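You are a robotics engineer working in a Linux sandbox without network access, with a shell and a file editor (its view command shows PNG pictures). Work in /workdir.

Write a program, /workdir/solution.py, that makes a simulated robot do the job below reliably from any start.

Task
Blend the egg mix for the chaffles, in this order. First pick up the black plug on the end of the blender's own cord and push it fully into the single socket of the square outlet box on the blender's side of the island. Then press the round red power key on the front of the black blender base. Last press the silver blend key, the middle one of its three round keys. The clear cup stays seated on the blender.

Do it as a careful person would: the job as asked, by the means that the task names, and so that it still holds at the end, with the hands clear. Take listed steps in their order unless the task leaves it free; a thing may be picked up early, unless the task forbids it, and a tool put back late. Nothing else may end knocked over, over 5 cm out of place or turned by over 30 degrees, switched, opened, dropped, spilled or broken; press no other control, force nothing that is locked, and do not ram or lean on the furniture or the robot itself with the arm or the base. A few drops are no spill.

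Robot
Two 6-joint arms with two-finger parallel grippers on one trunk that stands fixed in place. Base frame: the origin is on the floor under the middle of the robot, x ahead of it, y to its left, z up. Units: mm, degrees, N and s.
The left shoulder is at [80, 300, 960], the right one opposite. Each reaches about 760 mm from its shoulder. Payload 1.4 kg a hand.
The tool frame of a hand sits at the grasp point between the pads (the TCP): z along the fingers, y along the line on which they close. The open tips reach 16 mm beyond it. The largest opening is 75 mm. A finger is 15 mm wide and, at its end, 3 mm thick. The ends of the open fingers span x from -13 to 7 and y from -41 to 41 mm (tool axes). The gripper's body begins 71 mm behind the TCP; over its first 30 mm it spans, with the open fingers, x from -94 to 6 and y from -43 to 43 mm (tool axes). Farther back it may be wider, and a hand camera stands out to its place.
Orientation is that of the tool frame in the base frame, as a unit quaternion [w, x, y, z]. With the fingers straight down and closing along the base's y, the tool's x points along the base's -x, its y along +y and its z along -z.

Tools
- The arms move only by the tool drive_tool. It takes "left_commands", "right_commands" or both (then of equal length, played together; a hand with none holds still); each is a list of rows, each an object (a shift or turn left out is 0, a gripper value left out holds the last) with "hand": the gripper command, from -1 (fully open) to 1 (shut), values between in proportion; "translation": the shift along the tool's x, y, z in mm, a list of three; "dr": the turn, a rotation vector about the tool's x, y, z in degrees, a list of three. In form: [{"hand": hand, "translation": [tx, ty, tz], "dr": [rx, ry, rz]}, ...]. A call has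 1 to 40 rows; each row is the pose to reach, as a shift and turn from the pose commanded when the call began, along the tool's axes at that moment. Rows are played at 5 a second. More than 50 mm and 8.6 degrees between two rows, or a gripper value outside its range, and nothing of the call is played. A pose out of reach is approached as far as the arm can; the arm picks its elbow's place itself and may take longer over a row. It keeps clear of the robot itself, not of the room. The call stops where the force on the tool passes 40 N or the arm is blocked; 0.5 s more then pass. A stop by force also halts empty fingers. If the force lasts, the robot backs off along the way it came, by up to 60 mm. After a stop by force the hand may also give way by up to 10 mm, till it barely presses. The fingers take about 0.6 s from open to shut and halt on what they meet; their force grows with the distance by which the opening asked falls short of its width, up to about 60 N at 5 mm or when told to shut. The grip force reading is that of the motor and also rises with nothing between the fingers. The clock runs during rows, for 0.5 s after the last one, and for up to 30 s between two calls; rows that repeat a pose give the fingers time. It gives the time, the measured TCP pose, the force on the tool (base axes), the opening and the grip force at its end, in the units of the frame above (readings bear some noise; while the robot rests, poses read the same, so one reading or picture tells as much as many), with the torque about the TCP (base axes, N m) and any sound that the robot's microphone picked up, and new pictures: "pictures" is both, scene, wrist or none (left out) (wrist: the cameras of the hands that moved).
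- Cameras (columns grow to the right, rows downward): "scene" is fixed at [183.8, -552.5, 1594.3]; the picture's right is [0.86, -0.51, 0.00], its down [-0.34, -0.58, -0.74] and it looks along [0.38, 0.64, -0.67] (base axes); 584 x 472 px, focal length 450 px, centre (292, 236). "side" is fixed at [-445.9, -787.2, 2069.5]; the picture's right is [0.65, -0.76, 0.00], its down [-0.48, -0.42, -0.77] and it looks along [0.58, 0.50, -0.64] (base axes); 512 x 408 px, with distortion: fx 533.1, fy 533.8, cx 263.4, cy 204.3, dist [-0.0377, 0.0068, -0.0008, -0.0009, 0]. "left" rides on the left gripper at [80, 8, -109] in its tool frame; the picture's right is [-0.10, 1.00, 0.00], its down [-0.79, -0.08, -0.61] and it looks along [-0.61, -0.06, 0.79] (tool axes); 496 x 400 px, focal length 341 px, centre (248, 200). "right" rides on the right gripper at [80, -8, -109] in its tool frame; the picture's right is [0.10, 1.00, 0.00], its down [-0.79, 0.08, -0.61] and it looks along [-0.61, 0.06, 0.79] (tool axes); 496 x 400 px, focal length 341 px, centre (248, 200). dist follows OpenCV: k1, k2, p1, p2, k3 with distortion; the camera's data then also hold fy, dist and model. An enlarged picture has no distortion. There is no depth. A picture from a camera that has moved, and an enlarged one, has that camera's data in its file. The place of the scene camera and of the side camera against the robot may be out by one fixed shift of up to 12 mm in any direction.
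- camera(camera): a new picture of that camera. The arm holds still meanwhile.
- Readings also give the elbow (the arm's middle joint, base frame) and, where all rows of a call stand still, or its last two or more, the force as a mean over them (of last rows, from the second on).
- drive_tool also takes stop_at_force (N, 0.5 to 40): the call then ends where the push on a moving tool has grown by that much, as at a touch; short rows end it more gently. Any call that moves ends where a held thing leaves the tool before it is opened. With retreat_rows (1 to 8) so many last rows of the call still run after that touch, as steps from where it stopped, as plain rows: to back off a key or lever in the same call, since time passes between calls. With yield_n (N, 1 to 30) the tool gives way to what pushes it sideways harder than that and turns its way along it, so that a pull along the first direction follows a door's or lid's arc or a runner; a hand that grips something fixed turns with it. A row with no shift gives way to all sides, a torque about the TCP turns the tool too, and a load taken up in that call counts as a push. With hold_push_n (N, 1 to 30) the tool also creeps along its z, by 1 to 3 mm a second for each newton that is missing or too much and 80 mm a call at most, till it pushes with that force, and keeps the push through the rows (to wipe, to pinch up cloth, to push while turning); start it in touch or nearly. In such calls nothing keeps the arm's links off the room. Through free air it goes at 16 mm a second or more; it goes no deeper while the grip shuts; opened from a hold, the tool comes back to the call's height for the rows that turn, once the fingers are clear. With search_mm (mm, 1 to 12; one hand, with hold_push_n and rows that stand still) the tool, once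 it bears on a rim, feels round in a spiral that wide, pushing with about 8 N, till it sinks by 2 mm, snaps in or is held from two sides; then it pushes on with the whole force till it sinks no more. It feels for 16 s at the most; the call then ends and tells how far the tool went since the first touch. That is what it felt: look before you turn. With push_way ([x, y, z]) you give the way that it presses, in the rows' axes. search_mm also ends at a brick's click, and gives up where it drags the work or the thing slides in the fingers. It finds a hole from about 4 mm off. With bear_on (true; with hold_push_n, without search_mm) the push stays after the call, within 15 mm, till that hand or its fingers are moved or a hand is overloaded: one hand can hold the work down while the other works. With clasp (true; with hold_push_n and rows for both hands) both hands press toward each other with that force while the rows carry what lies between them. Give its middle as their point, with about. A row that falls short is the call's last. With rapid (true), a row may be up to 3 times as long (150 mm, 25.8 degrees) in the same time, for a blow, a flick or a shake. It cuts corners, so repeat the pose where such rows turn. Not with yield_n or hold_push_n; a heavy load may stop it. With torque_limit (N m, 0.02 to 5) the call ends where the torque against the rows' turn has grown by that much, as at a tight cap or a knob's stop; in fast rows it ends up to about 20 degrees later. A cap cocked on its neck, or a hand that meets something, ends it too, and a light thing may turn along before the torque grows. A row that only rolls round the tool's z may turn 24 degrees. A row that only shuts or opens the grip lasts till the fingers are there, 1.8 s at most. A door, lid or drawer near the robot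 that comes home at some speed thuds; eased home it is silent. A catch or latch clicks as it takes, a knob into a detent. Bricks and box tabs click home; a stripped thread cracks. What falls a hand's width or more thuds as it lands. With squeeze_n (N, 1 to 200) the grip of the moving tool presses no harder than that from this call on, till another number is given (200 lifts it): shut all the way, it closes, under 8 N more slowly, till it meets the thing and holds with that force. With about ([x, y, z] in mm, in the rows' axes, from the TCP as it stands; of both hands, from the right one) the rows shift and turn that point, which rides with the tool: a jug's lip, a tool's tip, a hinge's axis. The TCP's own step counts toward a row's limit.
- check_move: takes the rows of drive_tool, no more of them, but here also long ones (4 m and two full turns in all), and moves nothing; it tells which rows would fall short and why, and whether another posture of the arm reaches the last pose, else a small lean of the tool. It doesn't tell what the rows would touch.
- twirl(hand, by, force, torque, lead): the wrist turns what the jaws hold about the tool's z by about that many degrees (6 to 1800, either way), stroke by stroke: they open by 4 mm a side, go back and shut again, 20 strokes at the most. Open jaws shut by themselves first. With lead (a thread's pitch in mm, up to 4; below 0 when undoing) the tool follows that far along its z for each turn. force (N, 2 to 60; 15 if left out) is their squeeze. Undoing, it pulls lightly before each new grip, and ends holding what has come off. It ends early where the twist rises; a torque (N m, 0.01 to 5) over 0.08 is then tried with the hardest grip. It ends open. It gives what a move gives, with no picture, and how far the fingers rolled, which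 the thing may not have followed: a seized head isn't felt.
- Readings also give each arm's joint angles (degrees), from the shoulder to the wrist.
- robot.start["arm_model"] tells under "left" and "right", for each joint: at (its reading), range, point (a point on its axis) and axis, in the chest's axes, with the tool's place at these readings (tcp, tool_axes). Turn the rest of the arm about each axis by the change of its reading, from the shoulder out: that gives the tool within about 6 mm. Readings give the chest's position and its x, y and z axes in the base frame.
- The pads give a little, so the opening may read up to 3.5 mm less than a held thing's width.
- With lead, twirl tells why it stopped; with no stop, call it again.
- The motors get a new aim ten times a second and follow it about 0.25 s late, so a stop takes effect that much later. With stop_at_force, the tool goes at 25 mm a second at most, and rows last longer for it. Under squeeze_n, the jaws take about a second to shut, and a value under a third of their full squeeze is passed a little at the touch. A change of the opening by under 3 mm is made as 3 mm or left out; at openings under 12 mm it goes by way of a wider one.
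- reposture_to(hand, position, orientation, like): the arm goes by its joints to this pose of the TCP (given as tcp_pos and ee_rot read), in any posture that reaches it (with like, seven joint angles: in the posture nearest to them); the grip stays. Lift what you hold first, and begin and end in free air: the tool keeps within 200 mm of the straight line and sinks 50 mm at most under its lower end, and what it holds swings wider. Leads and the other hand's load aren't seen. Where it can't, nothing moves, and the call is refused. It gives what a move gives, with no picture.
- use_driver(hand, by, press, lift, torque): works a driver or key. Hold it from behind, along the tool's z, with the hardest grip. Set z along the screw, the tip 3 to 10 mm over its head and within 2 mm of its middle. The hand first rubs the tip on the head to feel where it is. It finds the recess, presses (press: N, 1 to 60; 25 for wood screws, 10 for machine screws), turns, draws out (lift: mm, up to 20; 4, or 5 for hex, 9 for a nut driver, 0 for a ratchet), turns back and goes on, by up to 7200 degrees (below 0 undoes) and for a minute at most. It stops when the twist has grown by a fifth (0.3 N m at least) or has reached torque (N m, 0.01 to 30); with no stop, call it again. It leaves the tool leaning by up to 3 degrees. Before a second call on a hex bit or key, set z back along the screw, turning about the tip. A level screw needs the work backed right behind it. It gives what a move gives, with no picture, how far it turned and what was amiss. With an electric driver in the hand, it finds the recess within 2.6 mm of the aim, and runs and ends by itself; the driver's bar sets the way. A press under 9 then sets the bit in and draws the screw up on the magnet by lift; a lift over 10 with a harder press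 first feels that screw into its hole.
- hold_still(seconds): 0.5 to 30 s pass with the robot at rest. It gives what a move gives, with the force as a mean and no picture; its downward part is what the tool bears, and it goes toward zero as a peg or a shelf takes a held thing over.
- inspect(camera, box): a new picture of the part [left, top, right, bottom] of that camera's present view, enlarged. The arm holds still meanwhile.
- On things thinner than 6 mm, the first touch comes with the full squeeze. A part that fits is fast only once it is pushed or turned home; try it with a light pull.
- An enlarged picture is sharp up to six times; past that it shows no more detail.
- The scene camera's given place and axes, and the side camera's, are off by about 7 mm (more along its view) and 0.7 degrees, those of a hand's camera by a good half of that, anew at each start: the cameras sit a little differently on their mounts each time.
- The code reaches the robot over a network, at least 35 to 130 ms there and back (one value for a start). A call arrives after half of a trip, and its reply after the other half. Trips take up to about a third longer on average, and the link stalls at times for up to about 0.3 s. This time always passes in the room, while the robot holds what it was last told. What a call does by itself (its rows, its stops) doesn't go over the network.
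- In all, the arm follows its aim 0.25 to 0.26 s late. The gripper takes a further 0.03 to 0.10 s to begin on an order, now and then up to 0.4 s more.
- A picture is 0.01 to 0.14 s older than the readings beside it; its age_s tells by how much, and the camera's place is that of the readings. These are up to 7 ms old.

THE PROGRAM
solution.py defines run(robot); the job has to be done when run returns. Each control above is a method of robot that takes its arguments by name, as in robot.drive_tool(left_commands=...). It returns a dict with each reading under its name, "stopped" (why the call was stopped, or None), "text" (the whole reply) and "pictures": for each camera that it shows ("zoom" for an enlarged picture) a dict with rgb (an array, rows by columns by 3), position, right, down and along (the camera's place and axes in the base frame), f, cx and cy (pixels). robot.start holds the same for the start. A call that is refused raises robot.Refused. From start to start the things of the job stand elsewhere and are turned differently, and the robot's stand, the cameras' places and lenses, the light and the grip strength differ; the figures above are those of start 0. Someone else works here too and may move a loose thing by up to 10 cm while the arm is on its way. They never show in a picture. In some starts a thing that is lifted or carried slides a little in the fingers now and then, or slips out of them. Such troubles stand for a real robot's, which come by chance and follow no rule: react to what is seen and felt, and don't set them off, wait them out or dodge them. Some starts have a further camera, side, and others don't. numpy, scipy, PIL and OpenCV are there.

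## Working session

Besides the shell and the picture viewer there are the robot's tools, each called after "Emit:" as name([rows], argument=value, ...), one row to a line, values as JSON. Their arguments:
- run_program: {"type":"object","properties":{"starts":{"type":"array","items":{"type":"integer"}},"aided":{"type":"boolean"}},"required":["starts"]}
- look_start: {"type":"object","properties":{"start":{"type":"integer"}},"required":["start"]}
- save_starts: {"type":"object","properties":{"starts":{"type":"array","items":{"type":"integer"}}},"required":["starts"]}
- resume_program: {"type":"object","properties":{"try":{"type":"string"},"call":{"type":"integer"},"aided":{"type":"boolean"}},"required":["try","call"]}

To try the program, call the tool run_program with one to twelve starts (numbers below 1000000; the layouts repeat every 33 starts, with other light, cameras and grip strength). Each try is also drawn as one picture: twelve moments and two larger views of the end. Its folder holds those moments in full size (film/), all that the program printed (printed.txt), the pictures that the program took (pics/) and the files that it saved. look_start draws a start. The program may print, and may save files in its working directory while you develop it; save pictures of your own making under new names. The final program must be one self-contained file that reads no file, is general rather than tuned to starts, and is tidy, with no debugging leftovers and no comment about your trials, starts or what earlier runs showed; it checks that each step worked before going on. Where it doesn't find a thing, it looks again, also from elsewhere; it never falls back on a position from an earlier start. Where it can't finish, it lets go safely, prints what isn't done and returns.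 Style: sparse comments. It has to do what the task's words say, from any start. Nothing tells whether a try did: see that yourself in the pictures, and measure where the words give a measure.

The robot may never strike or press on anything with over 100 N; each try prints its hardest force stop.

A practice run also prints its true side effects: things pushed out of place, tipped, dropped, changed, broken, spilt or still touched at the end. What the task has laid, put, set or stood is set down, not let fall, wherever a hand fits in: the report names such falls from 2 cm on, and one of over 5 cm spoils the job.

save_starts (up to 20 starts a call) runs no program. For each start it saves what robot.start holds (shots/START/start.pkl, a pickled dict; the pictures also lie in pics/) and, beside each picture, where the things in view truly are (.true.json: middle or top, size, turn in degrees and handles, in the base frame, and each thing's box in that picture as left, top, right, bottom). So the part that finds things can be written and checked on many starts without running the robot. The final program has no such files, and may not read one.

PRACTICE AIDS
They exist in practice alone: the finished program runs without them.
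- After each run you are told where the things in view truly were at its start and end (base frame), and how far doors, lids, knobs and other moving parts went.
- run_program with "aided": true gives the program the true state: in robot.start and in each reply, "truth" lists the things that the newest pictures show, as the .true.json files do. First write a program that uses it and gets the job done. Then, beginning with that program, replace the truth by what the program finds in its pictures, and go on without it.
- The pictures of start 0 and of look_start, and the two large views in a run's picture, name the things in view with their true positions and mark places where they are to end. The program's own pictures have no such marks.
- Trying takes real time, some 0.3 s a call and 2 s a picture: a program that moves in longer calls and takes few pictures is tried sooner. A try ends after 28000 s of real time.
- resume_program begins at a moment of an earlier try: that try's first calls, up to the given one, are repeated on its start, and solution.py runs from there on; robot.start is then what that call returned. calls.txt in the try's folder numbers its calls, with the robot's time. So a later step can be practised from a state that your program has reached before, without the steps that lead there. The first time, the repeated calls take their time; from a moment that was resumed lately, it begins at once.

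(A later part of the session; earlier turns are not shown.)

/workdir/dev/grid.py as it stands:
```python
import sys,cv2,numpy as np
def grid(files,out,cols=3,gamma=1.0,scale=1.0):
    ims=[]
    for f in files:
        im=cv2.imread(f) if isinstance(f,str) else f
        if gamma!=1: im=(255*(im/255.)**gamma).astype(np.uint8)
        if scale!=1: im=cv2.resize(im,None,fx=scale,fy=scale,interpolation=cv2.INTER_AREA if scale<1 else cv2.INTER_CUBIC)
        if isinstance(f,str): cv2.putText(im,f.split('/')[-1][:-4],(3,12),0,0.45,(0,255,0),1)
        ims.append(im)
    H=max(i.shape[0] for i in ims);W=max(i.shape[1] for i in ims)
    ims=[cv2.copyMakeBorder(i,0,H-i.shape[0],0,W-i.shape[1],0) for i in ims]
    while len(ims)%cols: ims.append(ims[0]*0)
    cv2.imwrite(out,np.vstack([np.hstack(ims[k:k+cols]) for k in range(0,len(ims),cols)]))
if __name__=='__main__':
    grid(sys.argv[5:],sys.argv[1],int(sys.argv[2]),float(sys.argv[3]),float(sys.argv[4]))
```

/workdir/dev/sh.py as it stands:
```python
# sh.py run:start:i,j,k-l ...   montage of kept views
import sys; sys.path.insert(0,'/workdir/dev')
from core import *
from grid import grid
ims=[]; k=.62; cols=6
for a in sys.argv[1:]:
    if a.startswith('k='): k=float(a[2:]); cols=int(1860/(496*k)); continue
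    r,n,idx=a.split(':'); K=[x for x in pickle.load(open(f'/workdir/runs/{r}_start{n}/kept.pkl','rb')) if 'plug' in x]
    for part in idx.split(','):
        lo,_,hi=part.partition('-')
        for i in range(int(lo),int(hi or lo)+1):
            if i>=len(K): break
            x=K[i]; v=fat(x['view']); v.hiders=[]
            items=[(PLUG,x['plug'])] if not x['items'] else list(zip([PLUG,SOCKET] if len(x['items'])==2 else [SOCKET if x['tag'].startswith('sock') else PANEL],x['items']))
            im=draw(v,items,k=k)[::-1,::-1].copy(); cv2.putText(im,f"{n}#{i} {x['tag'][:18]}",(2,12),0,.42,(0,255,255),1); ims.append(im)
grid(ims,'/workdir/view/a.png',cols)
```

```bash
cd /workdir; cat src/a_geom.py src/cc_things.py src/e_find.py
```

```text
"""Plug the blender in, then press its power key and its blend key."""
import functools
import itertools

import cv2
import numpy as np
from numpy.lib.stride_tricks import sliding_window_view
from numpy.linalg import inv, norm
from scipy.spatial import ConvexHull
from scipy.spatial.transform import Rotation

X, Y, Z = np.eye(3)


# ---------------------------------------------------------------- geometry

def unit(v):
    return v / (norm(v, axis=-1, keepdims=True) + 1e-12)


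def rot(degrees):
    degrees = np.array(degrees, float)
    return Rotation.from_rotvec(degrees.reshape(-1, 3), degrees=True).as_matrix().reshape(degrees.shape + (3,))


def about(axis, degrees):
    return rot(np.multiply.outer(degrees, axis))


def arccos(cosine):
    return np.degrees(np.arccos(np.clip(cosine, -1, 1)))


def angle_about(axis, a, b):
    """The turn about an axis that takes direction a toward direction b."""
    return np.degrees(np.arctan2(np.cross(a, b) @ axis, (a * b).sum(-1) - (a @ axis) * (b @ axis)))


def turn_of(R):
    return Rotation.from_matrix(R[..., :3, :3].reshape(-1, 3, 3)).as_rotvec(degrees=True).reshape(R.shape[:-2] + (3,))


def pose(at=(0, 0, 0), R=np.eye(3)):
    T = np.zeros(np.broadcast_shapes(np.shape(at)[:-1], R.shape[:-2]) + (4, 4))
    T[..., :3, :3], T[..., :3, 3], T[..., 3, 3] = R, at, 1
    return T


def apply(T, points):
    """One pose on many points, or many poses on one point."""
    return np.asarray(points, float) @ T[..., :3, :3].swapaxes(-1, -2) + T[..., :3, 3]


def placed(R, point, at):
    """The pose with axes R whose own point lies at a place."""
    return pose(at - R @ point, R)


def nudged(T, shift=(0, 0, 0), turn=(0, 0, 0)):
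    return pose(T[..., :3, 3] + shift, rot(turn) @ T[..., :3, :3])


def backed(T, back, up=0):
    return nudged(T, Z * up - T[..., :3, 2] * back)


def offset(A, B):
    """Shift (mm) and turn (degrees) that take pose A to pose B, in base axes."""
    return np.concatenate([(B - A)[..., :3, 3], turn_of(B @ inv(A))], -1)


def gap(A, B):
    d = offset(A, B)
    return norm(d[:3]), norm(d[3:])


def heading(v):
    return np.degrees(np.arctan2(v[..., 1], v[..., 0]))


def level(azimuth):
    return rot(Z * azimuth) @ X


def pointing(azimuth, tilt, roll=0):
    """Hand axes with the fingers raised by tilt from straight down, toward azimuth."""
    return about(Z, azimuth) @ about(-Y, tilt) @ np.diag([-1.0, 1.0, -1.0]) @ about(Z, roll)


def combinations(*values):
    return np.array(list(itertools.product(*values)), float).T


# ------------------------------------------------------------------ things

def plug_shape():
    """Origin: the middle of the face that bears the pins. z: toward the cord. x: the way the cord bends."""
    pieces = [loft((0, 15, 9, 4.4), (1, 16, 10, 5.4), (7.6, 16, 10, 5.4), (13.7, 13.5, 9.9, 4.9)),
              loft((13.7, 13.5, 9.9, 4.9), (27.9, 14, 10.2, 5.4), (36, 6.6, 7, 5)),
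              loft((36, 6, 6, 6), (48, 3.9, 3.9, 3.9))]
    for side in (-1, 1):
        pieces.append(loft((0, 2.4, 2.4, 2.4), (-17, 2.4, 2.4, 2.4), (-19, 1.2, 1.2, 1.2), at=(9.5 * side, 0), steps=4))
        pieces.append(loft((0, 0.75, 3.2, 0), (-12, 0.75, 3.2, 0), at=(6.35 * side, 0), steps=1))
    return Shape(pieces, step=1.0)


def socket_shape():
    """Origin: the middle of the plate's top. x: from slot to slot. y: toward the earth hole."""
    arc = np.linspace(0, np.pi / 2, 5)
    top = [(2.5 * np.sin(t) - 3, 39.5 + r, 39.5 + r, r) for t, r in zip(arc, 2.5 * np.cos(arc))]
    marks = [oblong(6.35, 0, 1.15, 4.45), oblong(-6.35, 0, 1.15, 3.45), circle(0, 11.9, 2.5),
             circle(0, 0, 17.8), circle(0, 0, 17.3)[:, ::-1]]
    for y in (-30, 30):
        marks += [circle(0, y, 3), oblong(0, y, 2.8, 0.4)]
    groove = np.array([[(36, -40.5, -8.4), (-36, -40.5, -8.4)]])
    marks = [(np.vstack(marks), Z)] + [(groove @ R.T, -R[:, 1]) for R in rot(np.outer(range(0, 360, 90), Z))]
    return Shape([loft((-45, 42, 42, 2.5), *top, steps=4)], marks, 1.2, 0.004, light=True, floor=-6)


def panel_shape():
    """Origin: the face of the middle key. x: to the right. z: out of the panel."""
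    keys = [loft((-4, 10.7, 10.7, 10.7), (0, 10.7, 10.7, 10.7), at=(x, 0), steps=7) for x in (-36, 0, 36)]
    marks = [oblong(0, 33.3, 21.8, 9.3), oblong(0, 18.3, 54.4, 45.4), oblong(0, 18.3, 53.6, 44.6)]
    return Shape(keys, [(np.vstack(marks) - Z * 4, Z)], 1.5, 0.004)


def finger_shape(width, margin=0):
    """Both fingers in the tool frame."""
    sections = [(16, -3.5, 5.3, 2), (-12.5, -25.9, 6, 7.5), (-53, -49, 7, 24), (-72, -55, 7, 28)]
    pieces = []
    for side in (-1, 1):
        rings = [[(x, side * (width / 2 + y), z + margin) for x, thick in ((back - margin, 2), (front + margin, t))
                  for y in (-margin, thick + margin)] for z, back, front, t in sections]
        pieces += [np.vstack(rings[:2]), np.vstack(rings[1:])]
    return Shape(pieces, step=1.0, contrast=0.003, floor=-40)


@functools.lru_cache
def hand_shape(width):
    """Fingers, palm, wrist and camera in the tool frame."""
    wrist = loft((-90, 34, 34, 34), (-210, 38, 38, 38), at=(-44, 0), steps=3)
    camera = apply(pose([84, 0, -116], rot(Y * -37.6)), loft((-14, 14, 21, 0), (14, 14, 21, 0), steps=1))
    bar = loft((-122, 48, 13, 0), (-108, 48, 13, 0), at=(36, 0), steps=1)
    palm = loft((-66, 49, 50, 0), (-100, 49, 50, 0), at=(-43, 0), steps=1)
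    return Shape(finger_shape(width).pieces + [palm, wrist, camera, bar])


@functools.lru_cache
def resting_poses():
    """The plug on its pins, leaning and lying, at every turn, over the origin."""
    turns = [rot(Z * turn) for turn in range(0, 180, 15)]
    for lean, spin in itertools.product((23, 45, 68, 92), (0, 45, 90, 135)):
        count = int(24 * np.sin(np.radians(lean)) ** 0.5)
        turns += [rot(Z * turn * 360 / count) @ rot(X * lean) @ rot(Z * spin) for turn in range(count)]
    R = np.array(turns)
    return pose(np.c_[-R[:, :2] @ PLUG.middle, -(R[:, 2] @ PLUG.corners.T).min(1)], R)


PLUG, SOCKET, PANEL = plug_shape(), socket_shape(), panel_shape()
PALM = Shape([loft((-62, 52, 50, 5), (-150, 52, 50, 5), at=(-43, 0))])
BLENDER = Shape([loft((0, 93, 114, 20), (212, 76, 80, 20)), loft((212, 55, 55, 55), (380, 55, 55, 55), at=(0, 20))])
OUTLET = Shape([loft((-45, 56, 56, 8), (8, 56, 56, 8))])      # the socket's box, with room to spare
WORKTOP = 914
PLATE_HEIGHT, KEY_HEIGHT = 45, 103        # above the worktop
PANEL_SLOPE = rot(X * 66.4)
BASE_BEHIND_KEYS = 94
DARK, READY, RUNNING = range(3)       # what the display shows
KEYS = {'power': -36 * X, 'blend': 0 * X}
PIN_TIPS, WAIST, NECK = -19 * Z, 19 * Z, 44 * Z       # in the plug's frame
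HALF_TURN = pose(R=rot(Z * 180))
PAD, FINGERTIP = np.array([-1, 0, 9.0]), np.array([1, 0, 16.0])


# ----------------------------------------------------------------- finding

def find_socket(arm):
    """Look for the socket from where the hand stands; its level top also corrects the hand's pose."""
    for guess in white_squares(arm.look()):
        view = arm.zoom(guess[:3, 3], 150)
        turns = [nudged(guess, turn=Z * (quarter + t)) for quarter in range(0, 360, 90) for t in (-5, 0, 5)]
        score, seen = locate(view, SOCKET, around(view, turns, (-25, -12, 0, 12, 25)), 16, tries=8)
        seen = max((fit([view], SOCKET, seen @ pose(R=rot(Z * t)), (3, 2), blur=(0.7, 0.4, 0.2))[0] for t in range(0, 360, 90)),
                   key=lambda T: quality(view, SOCKET, T))
        dbg('socket', score, quality(view, SOCKET, seen), seen[:3, 3], turn_of(seen))  #DBG
        if quality(view, SOCKET, seen) > 0.55:
            return set_level(arm, seen, np.eye(3), PLATE_HEIGHT, 0.5)


def find_panel(arm):
    """Look for the three keys from where the hand stands."""
    for place in red_discs(arm.look()):
        facing = heading(place - (arm.pose @ arm.mount)[:3, 3]) - 90
        view = arm.zoom(place + level(facing) * 30 + Z * 15, 150)
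        place = min(red_discs(view), key=lambda p: norm(p - place), default=place)
        turns = [pose(place, rot(Z * (facing + t)) @ PANEL_SLOPE) @ pose(X * 36) for t in range(-60, 61, 10)]
        score, seen = locate(view, PANEL, around(view, turns, range(-30, 31, 10)), 12, (15, 5), tries=8)
        dbg('panel', score, seen[:3, 3], turn_of(seen @ pose(R=PANEL_SLOPE.T)))  #DBG
        if score > 0.75:
            return set_level(arm, seen, PANEL_SLOPE, KEY_HEIGHT, 1.5)


def set_level(arm, seen, slope, height, doubt):
    """Correct the hand's pose by a thing that stands on the worktop, and give that thing's pose."""
    def ideal(T):
        return pose([*T[:2, 3], WORKTOP + height], rot(Z * heading(T[:3, 0])) @ slope)

    return ideal(arm.correct(seen, ideal(seen), [1e3, 1e3, 3, doubt, doubt, 1e3]) @ seen)


def side_on(view, T):
    """1 where the plug is seen from its side, 0 where from an end."""
    return norm(np.cross(T[..., :3, 2], unit(T[..., :3, 3] - view.eye)), axis=-1)


def plug_guesses(view, middle, blender):
    """The likeliest resting poses of the plug near a place on the worktop."""
    ranked = []
    pitch = 36 * view.f / norm(middle - view.eye)
    for pixel in itertools.product(*(np.arange(pitch / 2, n, pitch) for n in view.size)):
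        place = view.on_level(pixel, WORKTOP + 25)
        if norm(place - middle) < 260 and BLENDER.distance(apply(inv(blender), [place]))[0] > -15:
            poses = nudged(resting_poses(), place - Z * 25)
            scores, poses = scan(view, PLUG, poses[side_on(view, poses) > 0.6], 19, 1.5)
            ranked += [(scores[i], poses[i]) for i in np.argsort(-scores)[:3]]
    fits = [fit([view], PLUG, T, (15, 8))[0] for _, T in sorted(ranked, key=lambda r: -r[0])[:16]]
    return [(likeness(view, PLUG, T), T) for T in fits if side_on(view, T) > 0.5]


def follow(view, shape, T, span=10, trust=(8, 4), enough=0.75, judge=quality):
    """Fit a shape that is expected near T; gives (score, pose)."""
    near = fit([view], shape, T, trust)[0]
    found = judge(view, shape, near) if gap(T, near)[1] < 3 * trust[1] else 0.0, near
    if found[0] >= enough:
        return found
    poses = around(view, T, (-span, 0, span), (trust[1], 2 * trust[1]))
    return better(found, locate(view, shape, poses, span, trust, judge=judge))


def cord_evidence(view, points, ways):
    """How much a picture looks like the cord at these points, running these ways."""
    maps = view.evidence(1, PLUG.contrast)
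    sideways = np.cross(ways, unit(points - view.eye))
    pixels = view.project(points)
    across = view.project(points + unit(sideways)) - pixels
    kind = np.round(np.arctan2(across[:, 1], across[:, 0]) * 8 / np.pi).astype(int) % 8
    shifts = np.add.outer([-3, 3, 0], [0, -1.3, 1.3])[..., None, None]
    u, v = np.moveaxis(np.clip((pixels + across * shifts).round().astype(int), 0, view.size - 1), -1, 0)
    a, b = maps[kind, v[:2], u[:2]] / 100
    strength = (a + b + 2 * np.minimum(a, b)) / 4 + 0.003 * maps[8, v[2], u[2]] - [[0], [0.04], [0.04]]
    sure = view.shows(points) * np.minimum(1, 1.5 * norm(sideways, axis=1))
    return 0.25 + (strength.max(0) - 0.25) * sure


def trace_cord(views, plugs, count=26, step=6):
    """Follow the cord from the plug, which each view sees at its own pose.

    Gives points in the plug's frame, and the evidence for each.
    """
    bends = np.array([(x, y, 0) for x in range(-24, 25, 6) for y in range(-24, 25, 6) if np.hypot(x, y) < 26])
    change = norm(bends - bends[:, None], axis=2)
    cost = 0.05 * (norm(bends, axis=1) / 24) ** 2 + 0.02 * (change / 6) ** 2
    options, turns = np.argsort(change, 1)[:, :13], rot(bends)
    paths, axes, scores, last = np.array([[[0, 0, 48, 1.0]]]), np.eye(3)[None], np.zeros(1), np.array([len(bends) // 2])
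    for _ in range(count):
        parent, bend = np.repeat(np.arange(len(paths)), 13), options[last].ravel()
        axes = axes[parent] @ turns[bend]
        ways = axes[:, :, 2]
        ends = paths[parent, -1, :3] + step * ways
        seen = np.mean([[cord_evidence(view, apply(T, ends - ways * back), ways @ T[:3, :3].T) for back in (1, 4)]
                        for view, T in zip(views, plugs)], 1)
        gain = (seen.mean(0) + seen.min(0)) / 2
        scores = scores[parent] + gain - cost[last[parent], bend]
        order = np.argsort(-scores)
        best = order[np.sort(np.unique(np.c_[ends / 2.5, ways * 5][order].round(), axis=0, return_index=True)[1])[:500]]
        paths = np.concatenate([paths[parent[best]], np.c_[ends, gain][best, None]], 1)
        axes, scores, last = axes[best], scores[best], bend[best]
    return paths[0, 1:, :3], paths[0, 1:, 3]


def match_plug(views, guess):
    """Fit the plug near a guess in the views of two hands, whose poses agree only roughly.

    Gives how well it matches, and its pose as each view sees it.
    """
    found = [locate(view, PLUG, around(view, guess, (-20, 0, 20), (6,)), 28, (10, 5), judge=likeness) for view in views]
    best = max(found, key=lambda f: f[0])[1]
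    own = [T if gap(T, best)[0] < 22 else follow(view, PLUG, best, 10, judge=likeness)[1]
           for view, (_, T) in zip(views, found)]
    own = fit(views, PLUG, best, (30, 15), [(7, 2.5)] * len(views), own, blur=(1.2, 0.7, 0.4))[1]
    return [likeness(view, PLUG, T) for view, T in zip(views, own)], own


def read_display(view, panel):
    """DARK, READY where the display shows 0:00, or RUNNING where its tens of seconds differ from its leading 0."""
    x, y = np.meshgrid(np.arange(-21, 21, 0.25), np.arange(25, 41.5, 0.25))
    pixels = view.project(apply(panel, np.stack([x, y, np.full_like(x, -4)], -1))).astype(np.float32)
    shade = cv2.remap(view.rgb, pixels, None, cv2.INTER_LINEAR).mean(2, dtype=np.float32)
    strokes = cv2.morphologyEx(cv2.GaussianBlur(shade, (0, 0), 1), cv2.MORPH_TOPHAT, np.ones((17, 17)))
    zero, tens = strokes[6:-6, 8:50], strokes[:, 66:122]
    dbg('display', np.percentile(strokes, 85), cv2.matchTemplate(tens, zero, cv2.TM_CCOEFF_NORMED).max())  #DBG
    if np.percentile(strokes, 85) < 30:
        return DARK
    return READY if cv2.matchTemplate(tens, zero, cv2.TM_CCOEFF_NORMED).max() > 0.65 else RUNNING
```

```bash
cd /workdir; grep -vE "guess|miss " runs/039_start114/dbg.txt | cut -c1-175 | sed 's/   */ /g' | sed -n 5,130p
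```

```text
9s survey S [ 3.4 -1.9] -45.5 K [ 4.5 -1.9] -42.2
 grasp az -22 tilt 58 roll -105 at 59 skew 2 slant 33 girth 9 spare 21 room 10 free 13 sight 0.8 worth -10 twist -196
32s #2 see left 0.82 0.78 off [-19.6 4.2 9.4 2. -0.5 0.3] at [592.5 137.2 937.9] yaw -148 tilt 67 | true [600. 139. 929.] 33.0 67 ERR [-7.5 -1.8 8.9] RAW [-3.4 -2.9
 grasp az -22 tilt 58 roll -105 at 59 skew 2 slant 31 girth 9 spare 21 room 11 free 13 sight 0.8 worth -11 twist -196
34s #3 see left 0.83 0.78 off [-1.2 0.9 -0.7 0.4 -0. 0.4] at [591.3 138. 928.4] yaw -148 tilt 66 | true [600. 139. 929.] 33.0 67 ERR [-8.7 -1. -0.6] RAW [-5.8 -1.8 17.7]
 grasp az -22 tilt 58 roll -105 at 59 skew 2 slant 31 girth 9 spare 21 room 11 free 13 sight 0.8 worth -11 twist -196
36s #4 see left 0.83 0.83 off [-1.1 -2.3 0.9 0.2 0.7 0.2] at [590.2 135.7 930.2] yaw -147 tilt 66 | true [600. 139. 929.] 33.0 67 ERR [-9.8 -3.3 1.2] RAW [-8.1 -3.8 17.3]
38s #5 see left 0.79 0.79 off [-4.2 0.8 3.7 -0.7 4. 2.9] at [585.8 136.2 934.3] yaw -145 tilt 64 | true [600. 139. 929.] 33.0 67 ERR [-14.2 -2.8 5.3] RAW [-13.1 -3.1 
42s #6 see left 0.81 0.81 off [ 1.8 0.7 -1. 0.3 -1.6 -0.8] at [587.5 137. 933.2] yaw -145 tilt 65 | true [600. 139. 929.] 33.0 67 ERR [-12.5 -2. 4.2] RAW [-10.9 -2.4 
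43s shut 4.1 | true [599. 137. 928.] 31.0 68
46s #7 see left 0.87 0.87 off [ -6.6 6.2 -24.1 15.5 10.9 -10.5] at [581.2 141.2 978.2] yaw -155 tilt 46 | true [589. 144. 976.] 25.0 46 ERR [-7.8 -2.8 2.2] RAW [-5.2 -3.4
 held [ 8.9 4.1 65.4] 27.34 [ 0.5 -0.7 -0.4] twist -201.8
MISSED the plug cannot be handed over
 grasp az -6 tilt 38 roll -75 at 18 skew 15 slant 18 girth 20 spare 32 room 10 free 5 sight 0.8 worth -17 twist -170
127s #16 see left 0.76 0.70 off [-5.5 -3.4 4.9 -0. 2.9 0.7] at [630. 88. 946.4] yaw -123 tilt 49 | true [636. 95. 936.] 56.0 52 ERR [-6. -7. 10.4] RAW [-1.4 -8.2 18.
 grasp az -6 tilt 38 roll -75 at 19 skew 13 slant 19 girth 20 spare 32 room 7 free 4 sight 0.8 worth -19 twist -169
130s #17 see left 0.60 0.53 off [-12.8 -2.2 12.5 -11.1 -5.7 3.2] at [615.9 86.9 947.5] yaw -121 tilt 60 | true [636. 99. 933.] 55.0 71 ERR [-20.1 -12.1 14.5] RAW [-18.
130s #18 see left 0.77 0.75 off [ 7.7 7.2 -4.6 -4.6 -18.4 3.2] at [634.9 95.2 928.8] yaw -120 tilt 67 | true [636. 99. 933.] 55.0 72 ERR [-1.1 -3.8 -4.2] RAW [ 1.5 -4
 grasp az -6 tilt 54 roll -75 at 59 skew 0 slant 18 girth 9 spare 34 room 16 free 1 sight 0.7 worth -40 twist -169
136s #19 see left 0.67 0.61 off [ -2.3 -3. 7.5 -12. -6. -4.2] at [632.6 93.9 933.7] yaw -124 tilt 79 | true [645. 97. 930.] 40.0 87 ERR [-12.4 -3.1 3.7] RAW [-10.
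136s #20 see left 0.72 0.69 off [ 13.1 1.3 -3.8 -18.7 3. 8.6] at [647.3 96.3 923.7] yaw -112 tilt 73 | true [645. 97. 930.] 40.0 87 ERR [ 2.3 -0.7 -6.3] RAW [ 4.7 -1
140s #21 see left 0.69 0.61 off [19.6 -1.6 -4.1 -8.1 0.8 8.6] at [666. 93.3 919. ] yaw -104 tilt 76 | true [653. 90. 932.] 24.0 100 ERR [ 13. 3.3 -13. ] RAW [14.5 3. 
140s #22 see left 0.70 0.64 off [ 17.5 -2.8 -2.9 -10.4 -0.2 3.9] at [664.4 93.3 919.6] yaw -110 tilt 78 | true [653. 91. 932.] 24.0 100 ERR [ 11.4 2.3 -12.4] RAW [12.
MISSED the plug gives way before the fingers
 grasp az -38 tilt 62 roll 45 at 59 skew 2 slant 21 girth 9 spare 60 room 1 free 7 sight 0.7 worth -34 twist 39
259s #29 see left 0.60 0.58 off [ 22. -1.5 -10.9 6.4 4.4 -8.2] at [705.2 83.9 902.1] yaw 77 tilt 58 | true [652. 81. 931.] 58.0 65 ERR [ 53.2 2.9 -28.9] RAW [ 59.2 
259s #30 see left 0.80 0.69 off [-36.8 -14.3 29.9 -1.3 -0.4 -26.5] at [647.5 75.9 941.5] yaw 58 tilt 64 | true [652. 81. 931.] 58.0 65 ERR [-4.5 -5.1 10.5] RAW [-0.7 -6.1
 grasp az -54 tilt 66 roll 45 at 58 skew 0 slant 14 girth 9 spare 40 room 9 free 5 sight 0.6 worth -40 twist 13
262s #31 see left 0.86 0.81 off [-1.4 2.9 1.3 -0.8 -0.2 -0.9] at [646.2 79. 931.9] yaw 57 tilt 65 | true [652. 81. 931.] 58.0 65 ERR [-5.8 -2. 0.9] RAW [-4. -2.5 21. ]
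 grasp az -54 tilt 66 roll 45 at 58 skew 0 slant 13 girth 9 spare 39 room 9 free 5 sight 0.6 worth -32 twist 13
264s #32 see left 0.82 0.77 off [-1. -2.7 -0.2 -0. -0.1 -0.5] at [645.3 76.3 930.3] yaw 57 tilt 65 | true [652. 81. 931.] 58.0 65 ERR [-6.7 -4.7 -0.7] RAW [-4.8 -5.2 19.8]
267s #33 see left 0.86 0.82 off [ 0.3 0.7 0.1 -0. -0.1 -0. ] at [645.6 77. 930.4] yaw 57 tilt 65 | true [652. 81. 931.] 58.0 65 ERR [-6.4 -4. -0.6] RAW [-4.9 -4.4 19.1]
269s shut 4.1 | true [653. 78. 932.] 61.0 67
272s #34 see left 0.89 0.82 off [-19. -0.8 -17.7 -1.8 27.5 -4.5] at [634.8 76. 986.1] yaw 58 tilt 47 | true [641. 78. 985.] 60.0 45 ERR [-6.2 -2. 1.1] RAW [-3.9 -2.6
 held [-9.2 -4.3 57.4] 13.65 [ 0.3 -0.9 0.2] twist 19.43
 give L [-53. 93. -40.] R [ 60. 70. 105.] cord [-0.3 1. -0. ] hook [-0.4 -0.2 -0.9] pad -14.33 3
278s #35 see left 0.87 0.62 off [17.3 -2.6 -6.8 7.1 6.8 9.7] at [ 530.9 75.7 1069.3] yaw -165 tilt 83 | true [ 539. 77. 1074.] -161.0 84 ERR [-8.1 -1.3 -4.7] RAW [-7.7 
 held [-4.1 -1.6 65.8] 14.3 [ 0.2 -1. 0. ] twist 98.35
284s #36 see right 0.91 0.89 off [24.6 -0.4 0. 1.7 -3.4 0.6] at [ 555.2 75.1 1069.3] yaw -166 tilt 83 | true [ 539. 78. 1073.] -161.0 84 ERR [16.2 -2.9 -3.7] RAW [ 12.
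 reach 20.87 12.4 (np.float64(92.66838531416842), np.float64(3.566568487572834))
MISSED the plug is held out of reach
 give L [-53. 91. -19.] R [ 60. 80. 105.] cord [-0.7 0.7 0.2] hook [-0.3 -0. -1. ] pad -12.9 2
293s #37 see left 0.85 0.58 off [ -0.7 0.6 0.1 4.1 -5.3 -16.3] at [ 510.4 73.9 1080.5] yaw 149 tilt 78 | true [ 518. 80. 1082.] 160.0 79 ERR [-7.6 -6.1 -1.5] RAW [-
293s #38 see left 0.86 0.57 off [ -2.4 1.7 -0. 4.5 -4.3 -15.8] at [ 509.5 74.8 1080.1] yaw 150 tilt 77 | true [ 518. 80. 1082.] 160.0 79 ERR [-8.5 -5.2 -1.9] RAW [-
299s #39 see right 0.89 0.81 off [ -5.3 0.2 -2.1 -1.4 -0.9 -17.6] at [ 507.2 73.8 1077.2] yaw 171 tilt 80 | true [ 518. 80. 1082.] 160.0 79 ERR [-10.8 -6.2 -4.8] RA
302s #40 see right 0.89 0.80 off [ 1.3 0.1 -1.9 3.1 -3.6 4. ] at [ 507.4 73.3 1075.6] yaw 161 tilt 79 | true [ 518. 80. 1082.] 160.0 79 ERR [-10.6 -6.7 -6.4] RAW [ 14
304s #41 see right 0.87 0.73 off [ 4. -0.4 -0.6 -0.6 0.1 -0.3] at [ 511.5 73. 1074.9] yaw 163 tilt 80 | true [ 518. 80. 1082.] 160.0 79 ERR [-6.5 -7. -7.1] RAW [ 19.1 
306s #42 see right 0.90 0.79 off [-2.1 1.4 0.5 1.1 -1.9 -0.7] at [ 509.5 74.4 1075.4] yaw 155 tilt 80 | true [ 517. 79. 1082.] 160.0 79 ERR [-7.5 -4.6 -6.6] RAW [ 18.5 
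309s #43 see right 0.91 0.79 off [-0.2 0.1 -0.5 -0.5 0.9 0.5] at [ 509.2 74.5 1075. ] yaw 159 tilt 80 | true [ 517. 79. 1082.] 160.0 79 ERR [-7.8 -4.5 -7. ] RAW [ 18.3 
310s shut 22.6 | true [ 517. 79. 1082.] 160.0 79
315s #44 see right 0.90 0.77 off [-0.4 0.3 0.2 -0.5 0.9 1.4] at [ 510.6 74.7 1079.7] yaw 160 tilt 80 | true [ 517. 80. 1081.] 161.0 79 ERR [-6.4 -5.3 -1.3] RAW [ 18.3 
 held [ 0.4 -1. -12.8] -103.75 [-1. 0. -0.] twist 80.73
 take L [ -74. 60. -162.] R [ 20. 100. 60.] cord [ 0. 0.9 -0.4] hook [ 0.3 -0.4 -0.9] [-183. -52. 184.] 20
319s #45 see right 0.92 0.76 off [ 1.8 0.3 1.4 0.7 -0.3 -0.1] at [ 581.2 90.9 1095.3] yaw -54 tilt 115 | true [ 585. 94. 1096.] -60.0 115 ERR [-3.8 -3.1 -0.7] RAW [ 19.
 held [ 0.5 -0.5 -12.8] -104.18 [-1. 0. 0.] twist 22.76
SHORT left [ 13.3 -44.1 -35.2 -1.1 12.5 0.4] [-5.4 44. 20.5 80.8 30.2 92.3] [ -72. 62. -157.] [ 18. 18. 19. 19. 20. 20. 20. 21. 21. 21. 22. 22. 
324s #46 see left 0.90 0.90 off [-1. 5.2 19.7 0.5 -1.5 -3.1] at [ 581.1 96.1 1115.2] yaw -54 tilt 115 | true [ 585. 94. 1097.] -59.0 115 ERR [-3.9 2.1 18.2] RAW [ 0.5 
 reach -100.0 96.66 (np.float64(106.52507220129851), np.float64(11.064191351909573))
MISSED the plug is held out of reach
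 take L [ -73. 61. -161.] R [ 20. 100. 60.] cord [ 0. 0.9 -0.4] hook [ 0.3 -0.4 -0.9] [-184. -52. 186.] 20
327s #47 see right 0.91 0.78 off [ 1.8 -0.3 0.1 0.7 0.7 -0.4] at [ 579.7 90.8 1095.1] yaw -54 tilt 115 | true [ 582. 91. 1078.] -59.0 115 ERR [-2.3 -0.2 17.1] RAW [ 21.
 held [ 0.4 -0.5 -12.8] -104.52 [-1. 0. 0.] twist 22.52
SHORT left [ 21.6 -88.1 -63.8 -1.7 24.7 0.4] [-5.3 45.6 18.4 81.2 30.4 92.9] [ -79. 59. -171.] [-100. -100. -100. -100. -100.] {}
328s #48 see left 0.81 0.80 off [ -5.6 6. -13.1 -8.1 -3.3 -1. ] at [ 574.7 95.8 1080.3] yaw -58 tilt 123 | true [ 582. 91. 1078.] -59.0 115 ERR [-7.3 4.8 2.3] RAW 
SHORT left [18.4 0.8 13.5 0.1 -6.7 -0.3] [ -1.2 33.6 68.9 47.5 25. 106.1] [ -73. 70. -157.] [12. 18. 20. 18. 17. 15. 13. 13.] {}
SHORT left [22.1 1.1 10.7 0.6 -6.9 -0.3] [ -1.1 35.3 64.7 43.3 24.4 106.3] [ -72. 72. -150.] [13. 13. 13.] {}
332s #49 see left 0.87 0.87 off [ -3.4 -3.3 -15.7 5.6 6.3 -2.3] at [ 571. 93.2 1065.7] yaw -64 tilt 118 | true [ 583. 91. 1070.] -62.0 116 ERR [-12. 2.2 -4.3] R
SHORT left [23.1 1.2 7.2 0.9 -6.1 -0.1] [ 1.9 43.9 48.7 60.4 29.9 101.3] [ -74. 64. -154.] [15. 17. 18. 18.] {}
334s #50 see left 0.87 0.86 off [ 4.5 -2.3 -2.3 2.5 0.8 0.4] at [ 575.4 91.2 1063.9] yaw -63 tilt 115 | true [ 583. 90. 1070.] -62.0 116 ERR [-7.6 1.2 -6.1] RAW [-6.7 
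SHORT left [24.7 0.1 8.4 1.2 -6.1 -0.1] [ 3.7 46. 46.1 61.1 33.4 103.1] [ -74. 61. -155.] [16. 12. 12.] {}
SHORT left [24.4 0.9 9.2 1.2 -6. 0.1] [ 4. 46.8 44.6 61.6 33.5 103.3] [ -74. 61. -155.] [9. 9.] {}
337s #51 see left 0.88 0.82 off [ 1.7 -0.4 0.2 -0.6 -1.1 1.3] at [ 576.9 90.8 1064. ] yaw -61 tilt 116 | true [ 583. 90. 1070.] -62.0 116 ERR [-6.1 0.8 -6. ] RAW [-5.9 
SHORT left [23.6 0.8 8.6 1. -5.9 -0.1] [ 4. 46.9 44. 62. 33.7 103.4] [ -74. 61. -155.] [9. 9. 9.] {}
339s shut 19.2 | true [ 583. 90. 1070.] -62.0 116
346s #52 see left 0.89 0.89 off [-0.3 0.3 -3.7 -0.7 0.1 1.4] at [ 575.9 90.7 1059.8] yaw -62 tilt 116 | true [ 582. 90. 1065.] -64.0 116 ERR [-6.1 0.7 -5.2] RAW [-6. 
 held [ 0.9 0.4 17.9] 58.59 [-0. 1. 0.] twist 27.45
SHORT left [ 57.8 -11.3 -88. 3.6 -7.2 -13.7] [-17. 40.7 20.5 65.9 49.8 -27.2] [-40. 66. 9.] [-100. -100. -100. -100. -100. -100. -100. -100. -100. -100. -100. -100
 21. 25. 26. 27. 26. 26.] {}
SHORT left [ 71.9 -16.2 -79.3 2.9 -8.3 -15. ] [-16.8 35.7 62. 39.5 42.3 -41.2] [-52. 64. 12.] [28. 27. 24. 16. 16.] {}
SHORT left [ 73.5 -20.4 -87.2 2.7 -6.6 -15. ] [-16.7 37.7 56.5 40.1 40.8 -41.3] [-53. 65. 12.] [-100. -100.] {}
360s #53 sock right 0.85 [ -0.2 -14.7 -32.9 -2.3 1.8 -0.5] 
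360s #54 sock right 0.32 [-10. 18.3 -6.9 0.6 0.1 2.5] 
 far right 35.71 7.58
360s #55 sock left 0.56 [-5.1 5.4 -4.7 0.7 -0.5 -0.7] 
360s #56 both 0.75 rel [ 6.8 0.4 41.1] yaw -0.6 lean [1.6 1.2] | true [ 8.5 1.4 41.5] -43.0 2
365s #57 sock right 0.32 [ 0.1 12.1 -7.1 1.2 0.1 3.4] 
 far right 42.45 7.84
365s #58 both 0.80 rel [ 5.2 -2.2 33.6] yaw 1.6 lean [-2. -0.1] | true [ 6.4 -2.1 34.5] -43.0 1
368s #59 sock right 0.30 [-2.4 7.5 -5.5 1.4 0.5 4.3] 
 far right 43.12 8.52
368s #60 both 0.81 rel [ 0.2 -0.4 23.3] yaw -1.8 lean [1.4 0.4] | true [ 1.4 0. 23.5] -45.0 2
372s #61 sock right 0.29 [ 0.8 10.2 -6.9 1.1 -0.2 2.2] 
 far right 40.29 7.18
372s #62 both 0.81 rel [-0.1 0.6 23.3] yaw 1.0 lean [ 0. -1.2] | true [ 0.7 0.7 23.5] -43.0 1
377s entered rel [ 0.7 -2. 11.1] yaw 0.0 lean [-1. -0.9] | true [ 0. 0. 12.5] -44.0 1
STOP left stopped in row 15 (left hand): the arm was blocked; the commanded pose is now the measured one
382s #63 sock right 0.30 [ 1.9 14.7 -8.7 1.9 -0.6 0.7] 
 far right 44.81 6.52
382s #64 sock left 0.80 [-8.9 7.2 0.2 -0.4 -0.3 0.6] 
 far left 25.27 4.33
382s #65 both out 0.57 0.2 rel [-0.7 0.8 12.2] yaw 0.4 lean [-1.2 2.8] | true [0. 0. 4.5] -45.0 2
pushed 29 0.23
STOP left stopped in row 11 (left hand): the arm was blocked; the commanded pose is now the measured one
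392s #66 sock right 0.28 [ 4.5 10.9 -8.2 3.3 0.2 3.3] 
 far right 53.59 8.05
392s #67 sock left 0.58 [-7.7 14.1 0.4 -1.3 -1.2 0.1] 
 far left 29.84 5.39
392s #68 both out 0.50 nan rel [ 0.1 -0.7 12.5] yaw 0.9 lean [-0.2 0.2] | true [0. 0. 4.5] -45.0 2
pushed 33 nan
SHORT left [ 6.8 -2.6 22.3 0.9 -1. 0.3] [-17.5 38.6 65.8 34.9 39.9 -43. ] [-43. 61. 3.] [35. 35.] {'stops so far': 2}
SHORT left [ 8.1 -3.4 28.8 0.9 -2.3 0.3] [-17.5 38.5 65.6 34.2 39.7 -42.9] [-42. 63. 5.] [34. 34.] {'stops so far': 2}
SHORT left [ 8.4 -3.2 28.9 0.9 -2.3 0.3] [-17.4 38.5 65.6 34.3 39.7 -42.9] [-42. 63. 5.] [34. 34. 34.] {'stops so far': 2}
STOP left stopped in row 12 (left hand): the arm was blocked; the commanded pose is now the measured one
402s #69 sock right 0.27 [ 2.5 11.8 -7.8 3.6 0.1 2.7] 
 far right 52.41 7.86
402s #70 sock left 0.61 [-7.6 14.6 0.6 -1.3 -1.2 0.5] 
 far left 30.26 5.28
402s #71 both out 0.50 nan rel [ 0.1 -1.2 9.4] yaw 2.0 lean [0.1 0.6] | true [0. 0. 4.5] -45.0 2
pushed 37 nan
SHORT left [ 8.8 -2.5 22.2 1.1 -1.2 0.4] [-17.6 38.5 66.1 34.5 39.3 -42.9] [-43. 61. 3.] [35. 35.] {'stops so far': 3}
SHORT left [ 9.3 -3.3 29.7 0.9 -2.2 0.2] [-17.4 38.6 65.7 33.8 39.9 -42.9] [-42. 63. 5.] [35. 35.] {'stops so far': 3}
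SHORT left [ 9.5 -2. 29.6 1.1 -2.3 0.5] [-17.3 38.6 65.7 33.9 39.7 -42.9] [-42. 63. 5.] [35. 35. 35.] {'stops so far': 3}
STOP left stopped in row 13 (left hand): the arm was blocked; the commanded pose is now the measured one
413s #72 sock right 0.29 [-0.7 9.1 -6.4 2.5 -0.2 0.9] 
 far right 44.33 6.91
413s #73 sock left 0.65 [-7.3 14.7 -0.9 -0.3 -0.3 0.6] 
```

```bash
cd /workdir; grep -A2 "SHORT left \[ 13.3" runs/039_start114/dbg.txt | cut -c1-400; cat dev/devsol.py; cat > solution.py <<'E'
import numpy as np
def run(robot):
    m = robot.start['arm_model']['left']
    print(m['range'], m['at'])
    def show(r):
        print({k: v for k, v in r.items() if k.startswith('left') and k[5:8] in ('tcp', 'ee_', 'joi')}, r['stopped'])
    rows = [dict(translation=[-20 * i, 0, -20 * i], dr=[0, 6 * i, 0]) for i in range(1, 12)]
    rows = [dict(translation=[0, 0, -20 * i]) for i in range(1, 12)]
    r = robot.drive_tool(left_commands=rows); show(r)
    rows = [dict(translation=[-30 * i, 0, 0]) for i in range(1, 14)]
    c = robot.check_move(left_commands=rows); print(c)
    r = robot.drive_tool(left_commands=rows); show(r); print(r['text'])
    c = robot.check_move(left_commands=[dict(translation=[0, 0, 0])]); print(c)
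    r = robot.drive_tool(left_commands=[dict(translation=[30, 0, 0]), dict(translation=[60, 0, 0])]); show(r); print(r['text'])
E
```

```text
SHORT left [ 13.3 -44.1 -35.2  -1.1  12.5   0.4] [-5.4 44.  20.5 80.8 30.2 92.3] [ -72.   62. -157.] [  18.   18.   19.   19.   20.   20.   20.   21.   21.   21.   22.   22.   22.   23.   23.   23.   24.   21.   11. -100. -100.    2.    4.    4.] {}
324s #46 see left 0.90 0.90 off [-1.   5.2 19.7  0.5 -1.5 -3.1] at [ 581.1   96.1 1115.2] yaw -54 tilt 115 | true [ 585.   94. 1097.] -59.0 115 ERR [-3.9  2.1 18.2] RAW [ 0.5  1.  38.9] [ -67.   65. -144.]
   reach -100.0 96.66 (np.float64(106.52507220129851), np.float64(11.064191351909573))
import sys; sys.path.insert(0,'/workdir/dev')
import core
run=core.main
```

Emit:
run_program(starts=[0])

```text
start 0: the program ran to its end; ended at 4 s after 5 calls; force stops 0; side effects: none; picture: runs/040_start0/film.png
truly, at the start (base frame, mm): blender plug middle [582.0, 13.0, 947.0], turned -12.0 degrees; socket middle [589.0, 243.0, 948.0], turned 135.0 degrees; power key middle [620.0, -157.0, 1016.0], slid to -0.0 (shut 0.0, open 2.0); blend key middle [647.0, -181.0, 1016.0], slid to -0.0 (shut 0.0, open 2.0); blender cord middle [589.0, 67.0, 933.0]; pulse key middle [674.0, -204.0, 1016.0], slid to -0.0 (shut 0.0, open 2.0); measuring jug middle [712.0, 316.0, 986.0], turned 135.0 degrees; blender base middle [704.0, -109.0, 1020.0], turned 139.0 degrees; blender lid middle [721.0, -96.0, 1107.0], turned 139.0 degrees
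truly, at the end (base frame, mm): blender plug middle [582.0, 13.0, 947.0], turned -12.0 degrees; socket middle [589.0, 243.0, 948.0], turned 135.0 degrees; power key middle [620.0, -157.0, 1016.0], slid to -0.0 (shut 0.0, open 2.0); blend key middle [647.0, -181.0, 1016.0], slid to -0.0 (shut 0.0, open 2.0); pulse key middle [674.0, -204.0, 1016.0], slid to -0.0 (shut 0.0, open 2.0); blender cord middle [589.0, 67.0, 933.0]; measuring jug middle [712.0, 316.0, 986.0], turned 135.0 degrees; blender base middle [704.0, -109.0, 1020.0], turned 139.0 degrees; blender lid middle [721.0, -96.0, 1107.0], turned 139.0 degrees
truly, parts that move: power key slides from 0 (shut) to 2 (open) mm: -0 at the start, -0 to -0 on the way, -0 at the end; blend key slides from 0 (shut) to 2 (open) mm: -0 at the start, -0 to -0 on the way, -0 at the end; pulse key slides from 0 (shut) to 2 (open) mm: -0 at the start, -0 to -0 on the way, -0 at the end
short by 25.0 mm and 0.0 degrees; no clear posture reaches the last pose from here)', 'left hand would fall short': 'row 1, 2, 3, 4, 5, 6, 7, 8, 9, 10, 11, 12, 13 (row 1: joint 4 at its end (1 is at the shoulder); short by 25.0 mm and 0.0 degrees; no clear posture reaches the last pose from here)', 'pictures': {}}
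{'left_tcp_pos': [400.6, 301.9, 1009.9], 'left_ee_rot': [0.007, 0.003, 1.0, 0.004], 'left_joint angles': [-0.1, 25.8, 0.0, 65.8, 87.6, 90.4, -0.4], "left joints allow a turn about the tool's z of": [120.0, -120.0]} None
clock: 2.8
left_tcp_pos: [400.6, 301.9, 1009.9]
left_ee_rot: [0.007, 0.003, 1.0, 0.004]
left_wrist_force: [-1.0, 0.6, -0.7]
left_moment: [-0.02, 0.02, -0.03]
left_grip_width: 75.0
left_grip_force: 0.0
left_joint angles: [-0.1, 25.8, 0.0, 65.8, 87.6, 90.4, -0.4]
left_elbow: [194.9, 299.9, 1198.1]
left hand out of reach, approached as far as the arm can: row 1 (row 1: joint 4 at its end (1 is at the shoulder); short by 26.0 mm and 0.0 degrees)
right_tcp_pos: [399.0, -301.9, 884.5]
right_ee_rot: [0.003, -0.001, 1.0, 0.0]
right_wrist_force: [-0.5, -0.6, -1.0]
right_moment: [0.0, -0.02, 0.0]
right_grip_width: 75.0
right_grip_force: 0.1
right_joint angles: [-0.2, 26.8, 0.0, 93.2, 59.6, 90.0, -0.3]
right_elbow: [199.0, -301.2, 1196.2]
left joints allow a turn about the tool's z of: [120.0, -120.0]
chest position: [0.1, -0.0, 959.9]
chest axes: [[1.0, 0.0, 0.0], [0.0, 1.0, 0.0], [0.0, 0.0, 1.0]]
{'stopped': None, 'text': 'every row is in reach', 'every row is in reach': '', 'pictures': {}}
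{'left_tcp_pos': [341.9, 302.3, 1006.7], 'left_ee_rot': [0.003, 0.002, 1.0, 0.003], 'left_joint angles': [-0.2, 11.8, 0.0, 85.3, 82.6, 90.4, -0.4], "left joints allow a turn about the tool's z of": [120.0, -120.0]} None
clock: 3.9
left_tcp_pos: [341.9, 302.3, 1006.7]
left_ee_rot: [0.003, 0.002, 1.0, 0.003]
left_wrist_force: [5.5, 0.5, 3.3]
left_moment: [-0.02, 0.03, 0.01]
left_grip_width: 75.0
left_grip_force: 0.1
left_joint angles: [-0.2, 11.8, 0.0, 85.3, 82.6, 90.4, -0.4]
left_elbow: [133.9, 300.1, 1218.1]
right_tcp_pos: [399.0, -301.8, 884.5]
right_ee_rot: [0.003, -0.001, 1.0, 0.0]
right_wrist_force: [1.1, -0.4, -0.2]
right_moment: [0.0, 0.0, 0.02]
right_grip_width: 75.0
right_grip_force: 0.0
right_joint angles: [-0.2, 26.8, 0.0, 93.2, 59.6, 90.0, -0.3]
right_elbow: [199.0, -301.2, 1196.2]
left joints allow a turn about the tool's z of: [120.0, -120.0]
chest position: [0.1, -0.0, 959.9]
chest axes: [[1.0, 0.0, 0.0], [0.0, 1.0, 0.0], [0.0, 0.0, 1.0]]
```

```bash
cd /workdir; head -c 600 runs/040_start0/printed.txt; cd dev; python sh.py k=.7 039:114:53-58
```

```text
[[-148.0, 173.0], [-88.0, 118.0], [0.0, 0.0], [2.0, 175.0], [-88.0, 88.0], [2.0, 178.0], [-118.0, 118.0]] [-0.17, 26.66, 0.0, 93.15, 60.15, 90.39, -0.37]
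{'left_tcp_pos': [396.9, 302.3, 1011.4], 'left_ee_rot': [0.005, 0.002, 1.0, 0.004], 'left_joint angles': [-0.1, 25.0, 0.0, 66.7, 87.7, 90.4, -0.4], "left joints allow a turn about the tool's z of": [120.0, -120.0]} None
{'stopped': None, 'text': 'left hand would fall short: row 1, 2, 3, 4, 5, 6, 7, 8, 9, 10, 11, 12, 13 (row 1: joint 4 at its end (1 is at the shoulder); short by 25.0 mm and 0.0 degrees; no clear posture reaches the last pose f
```

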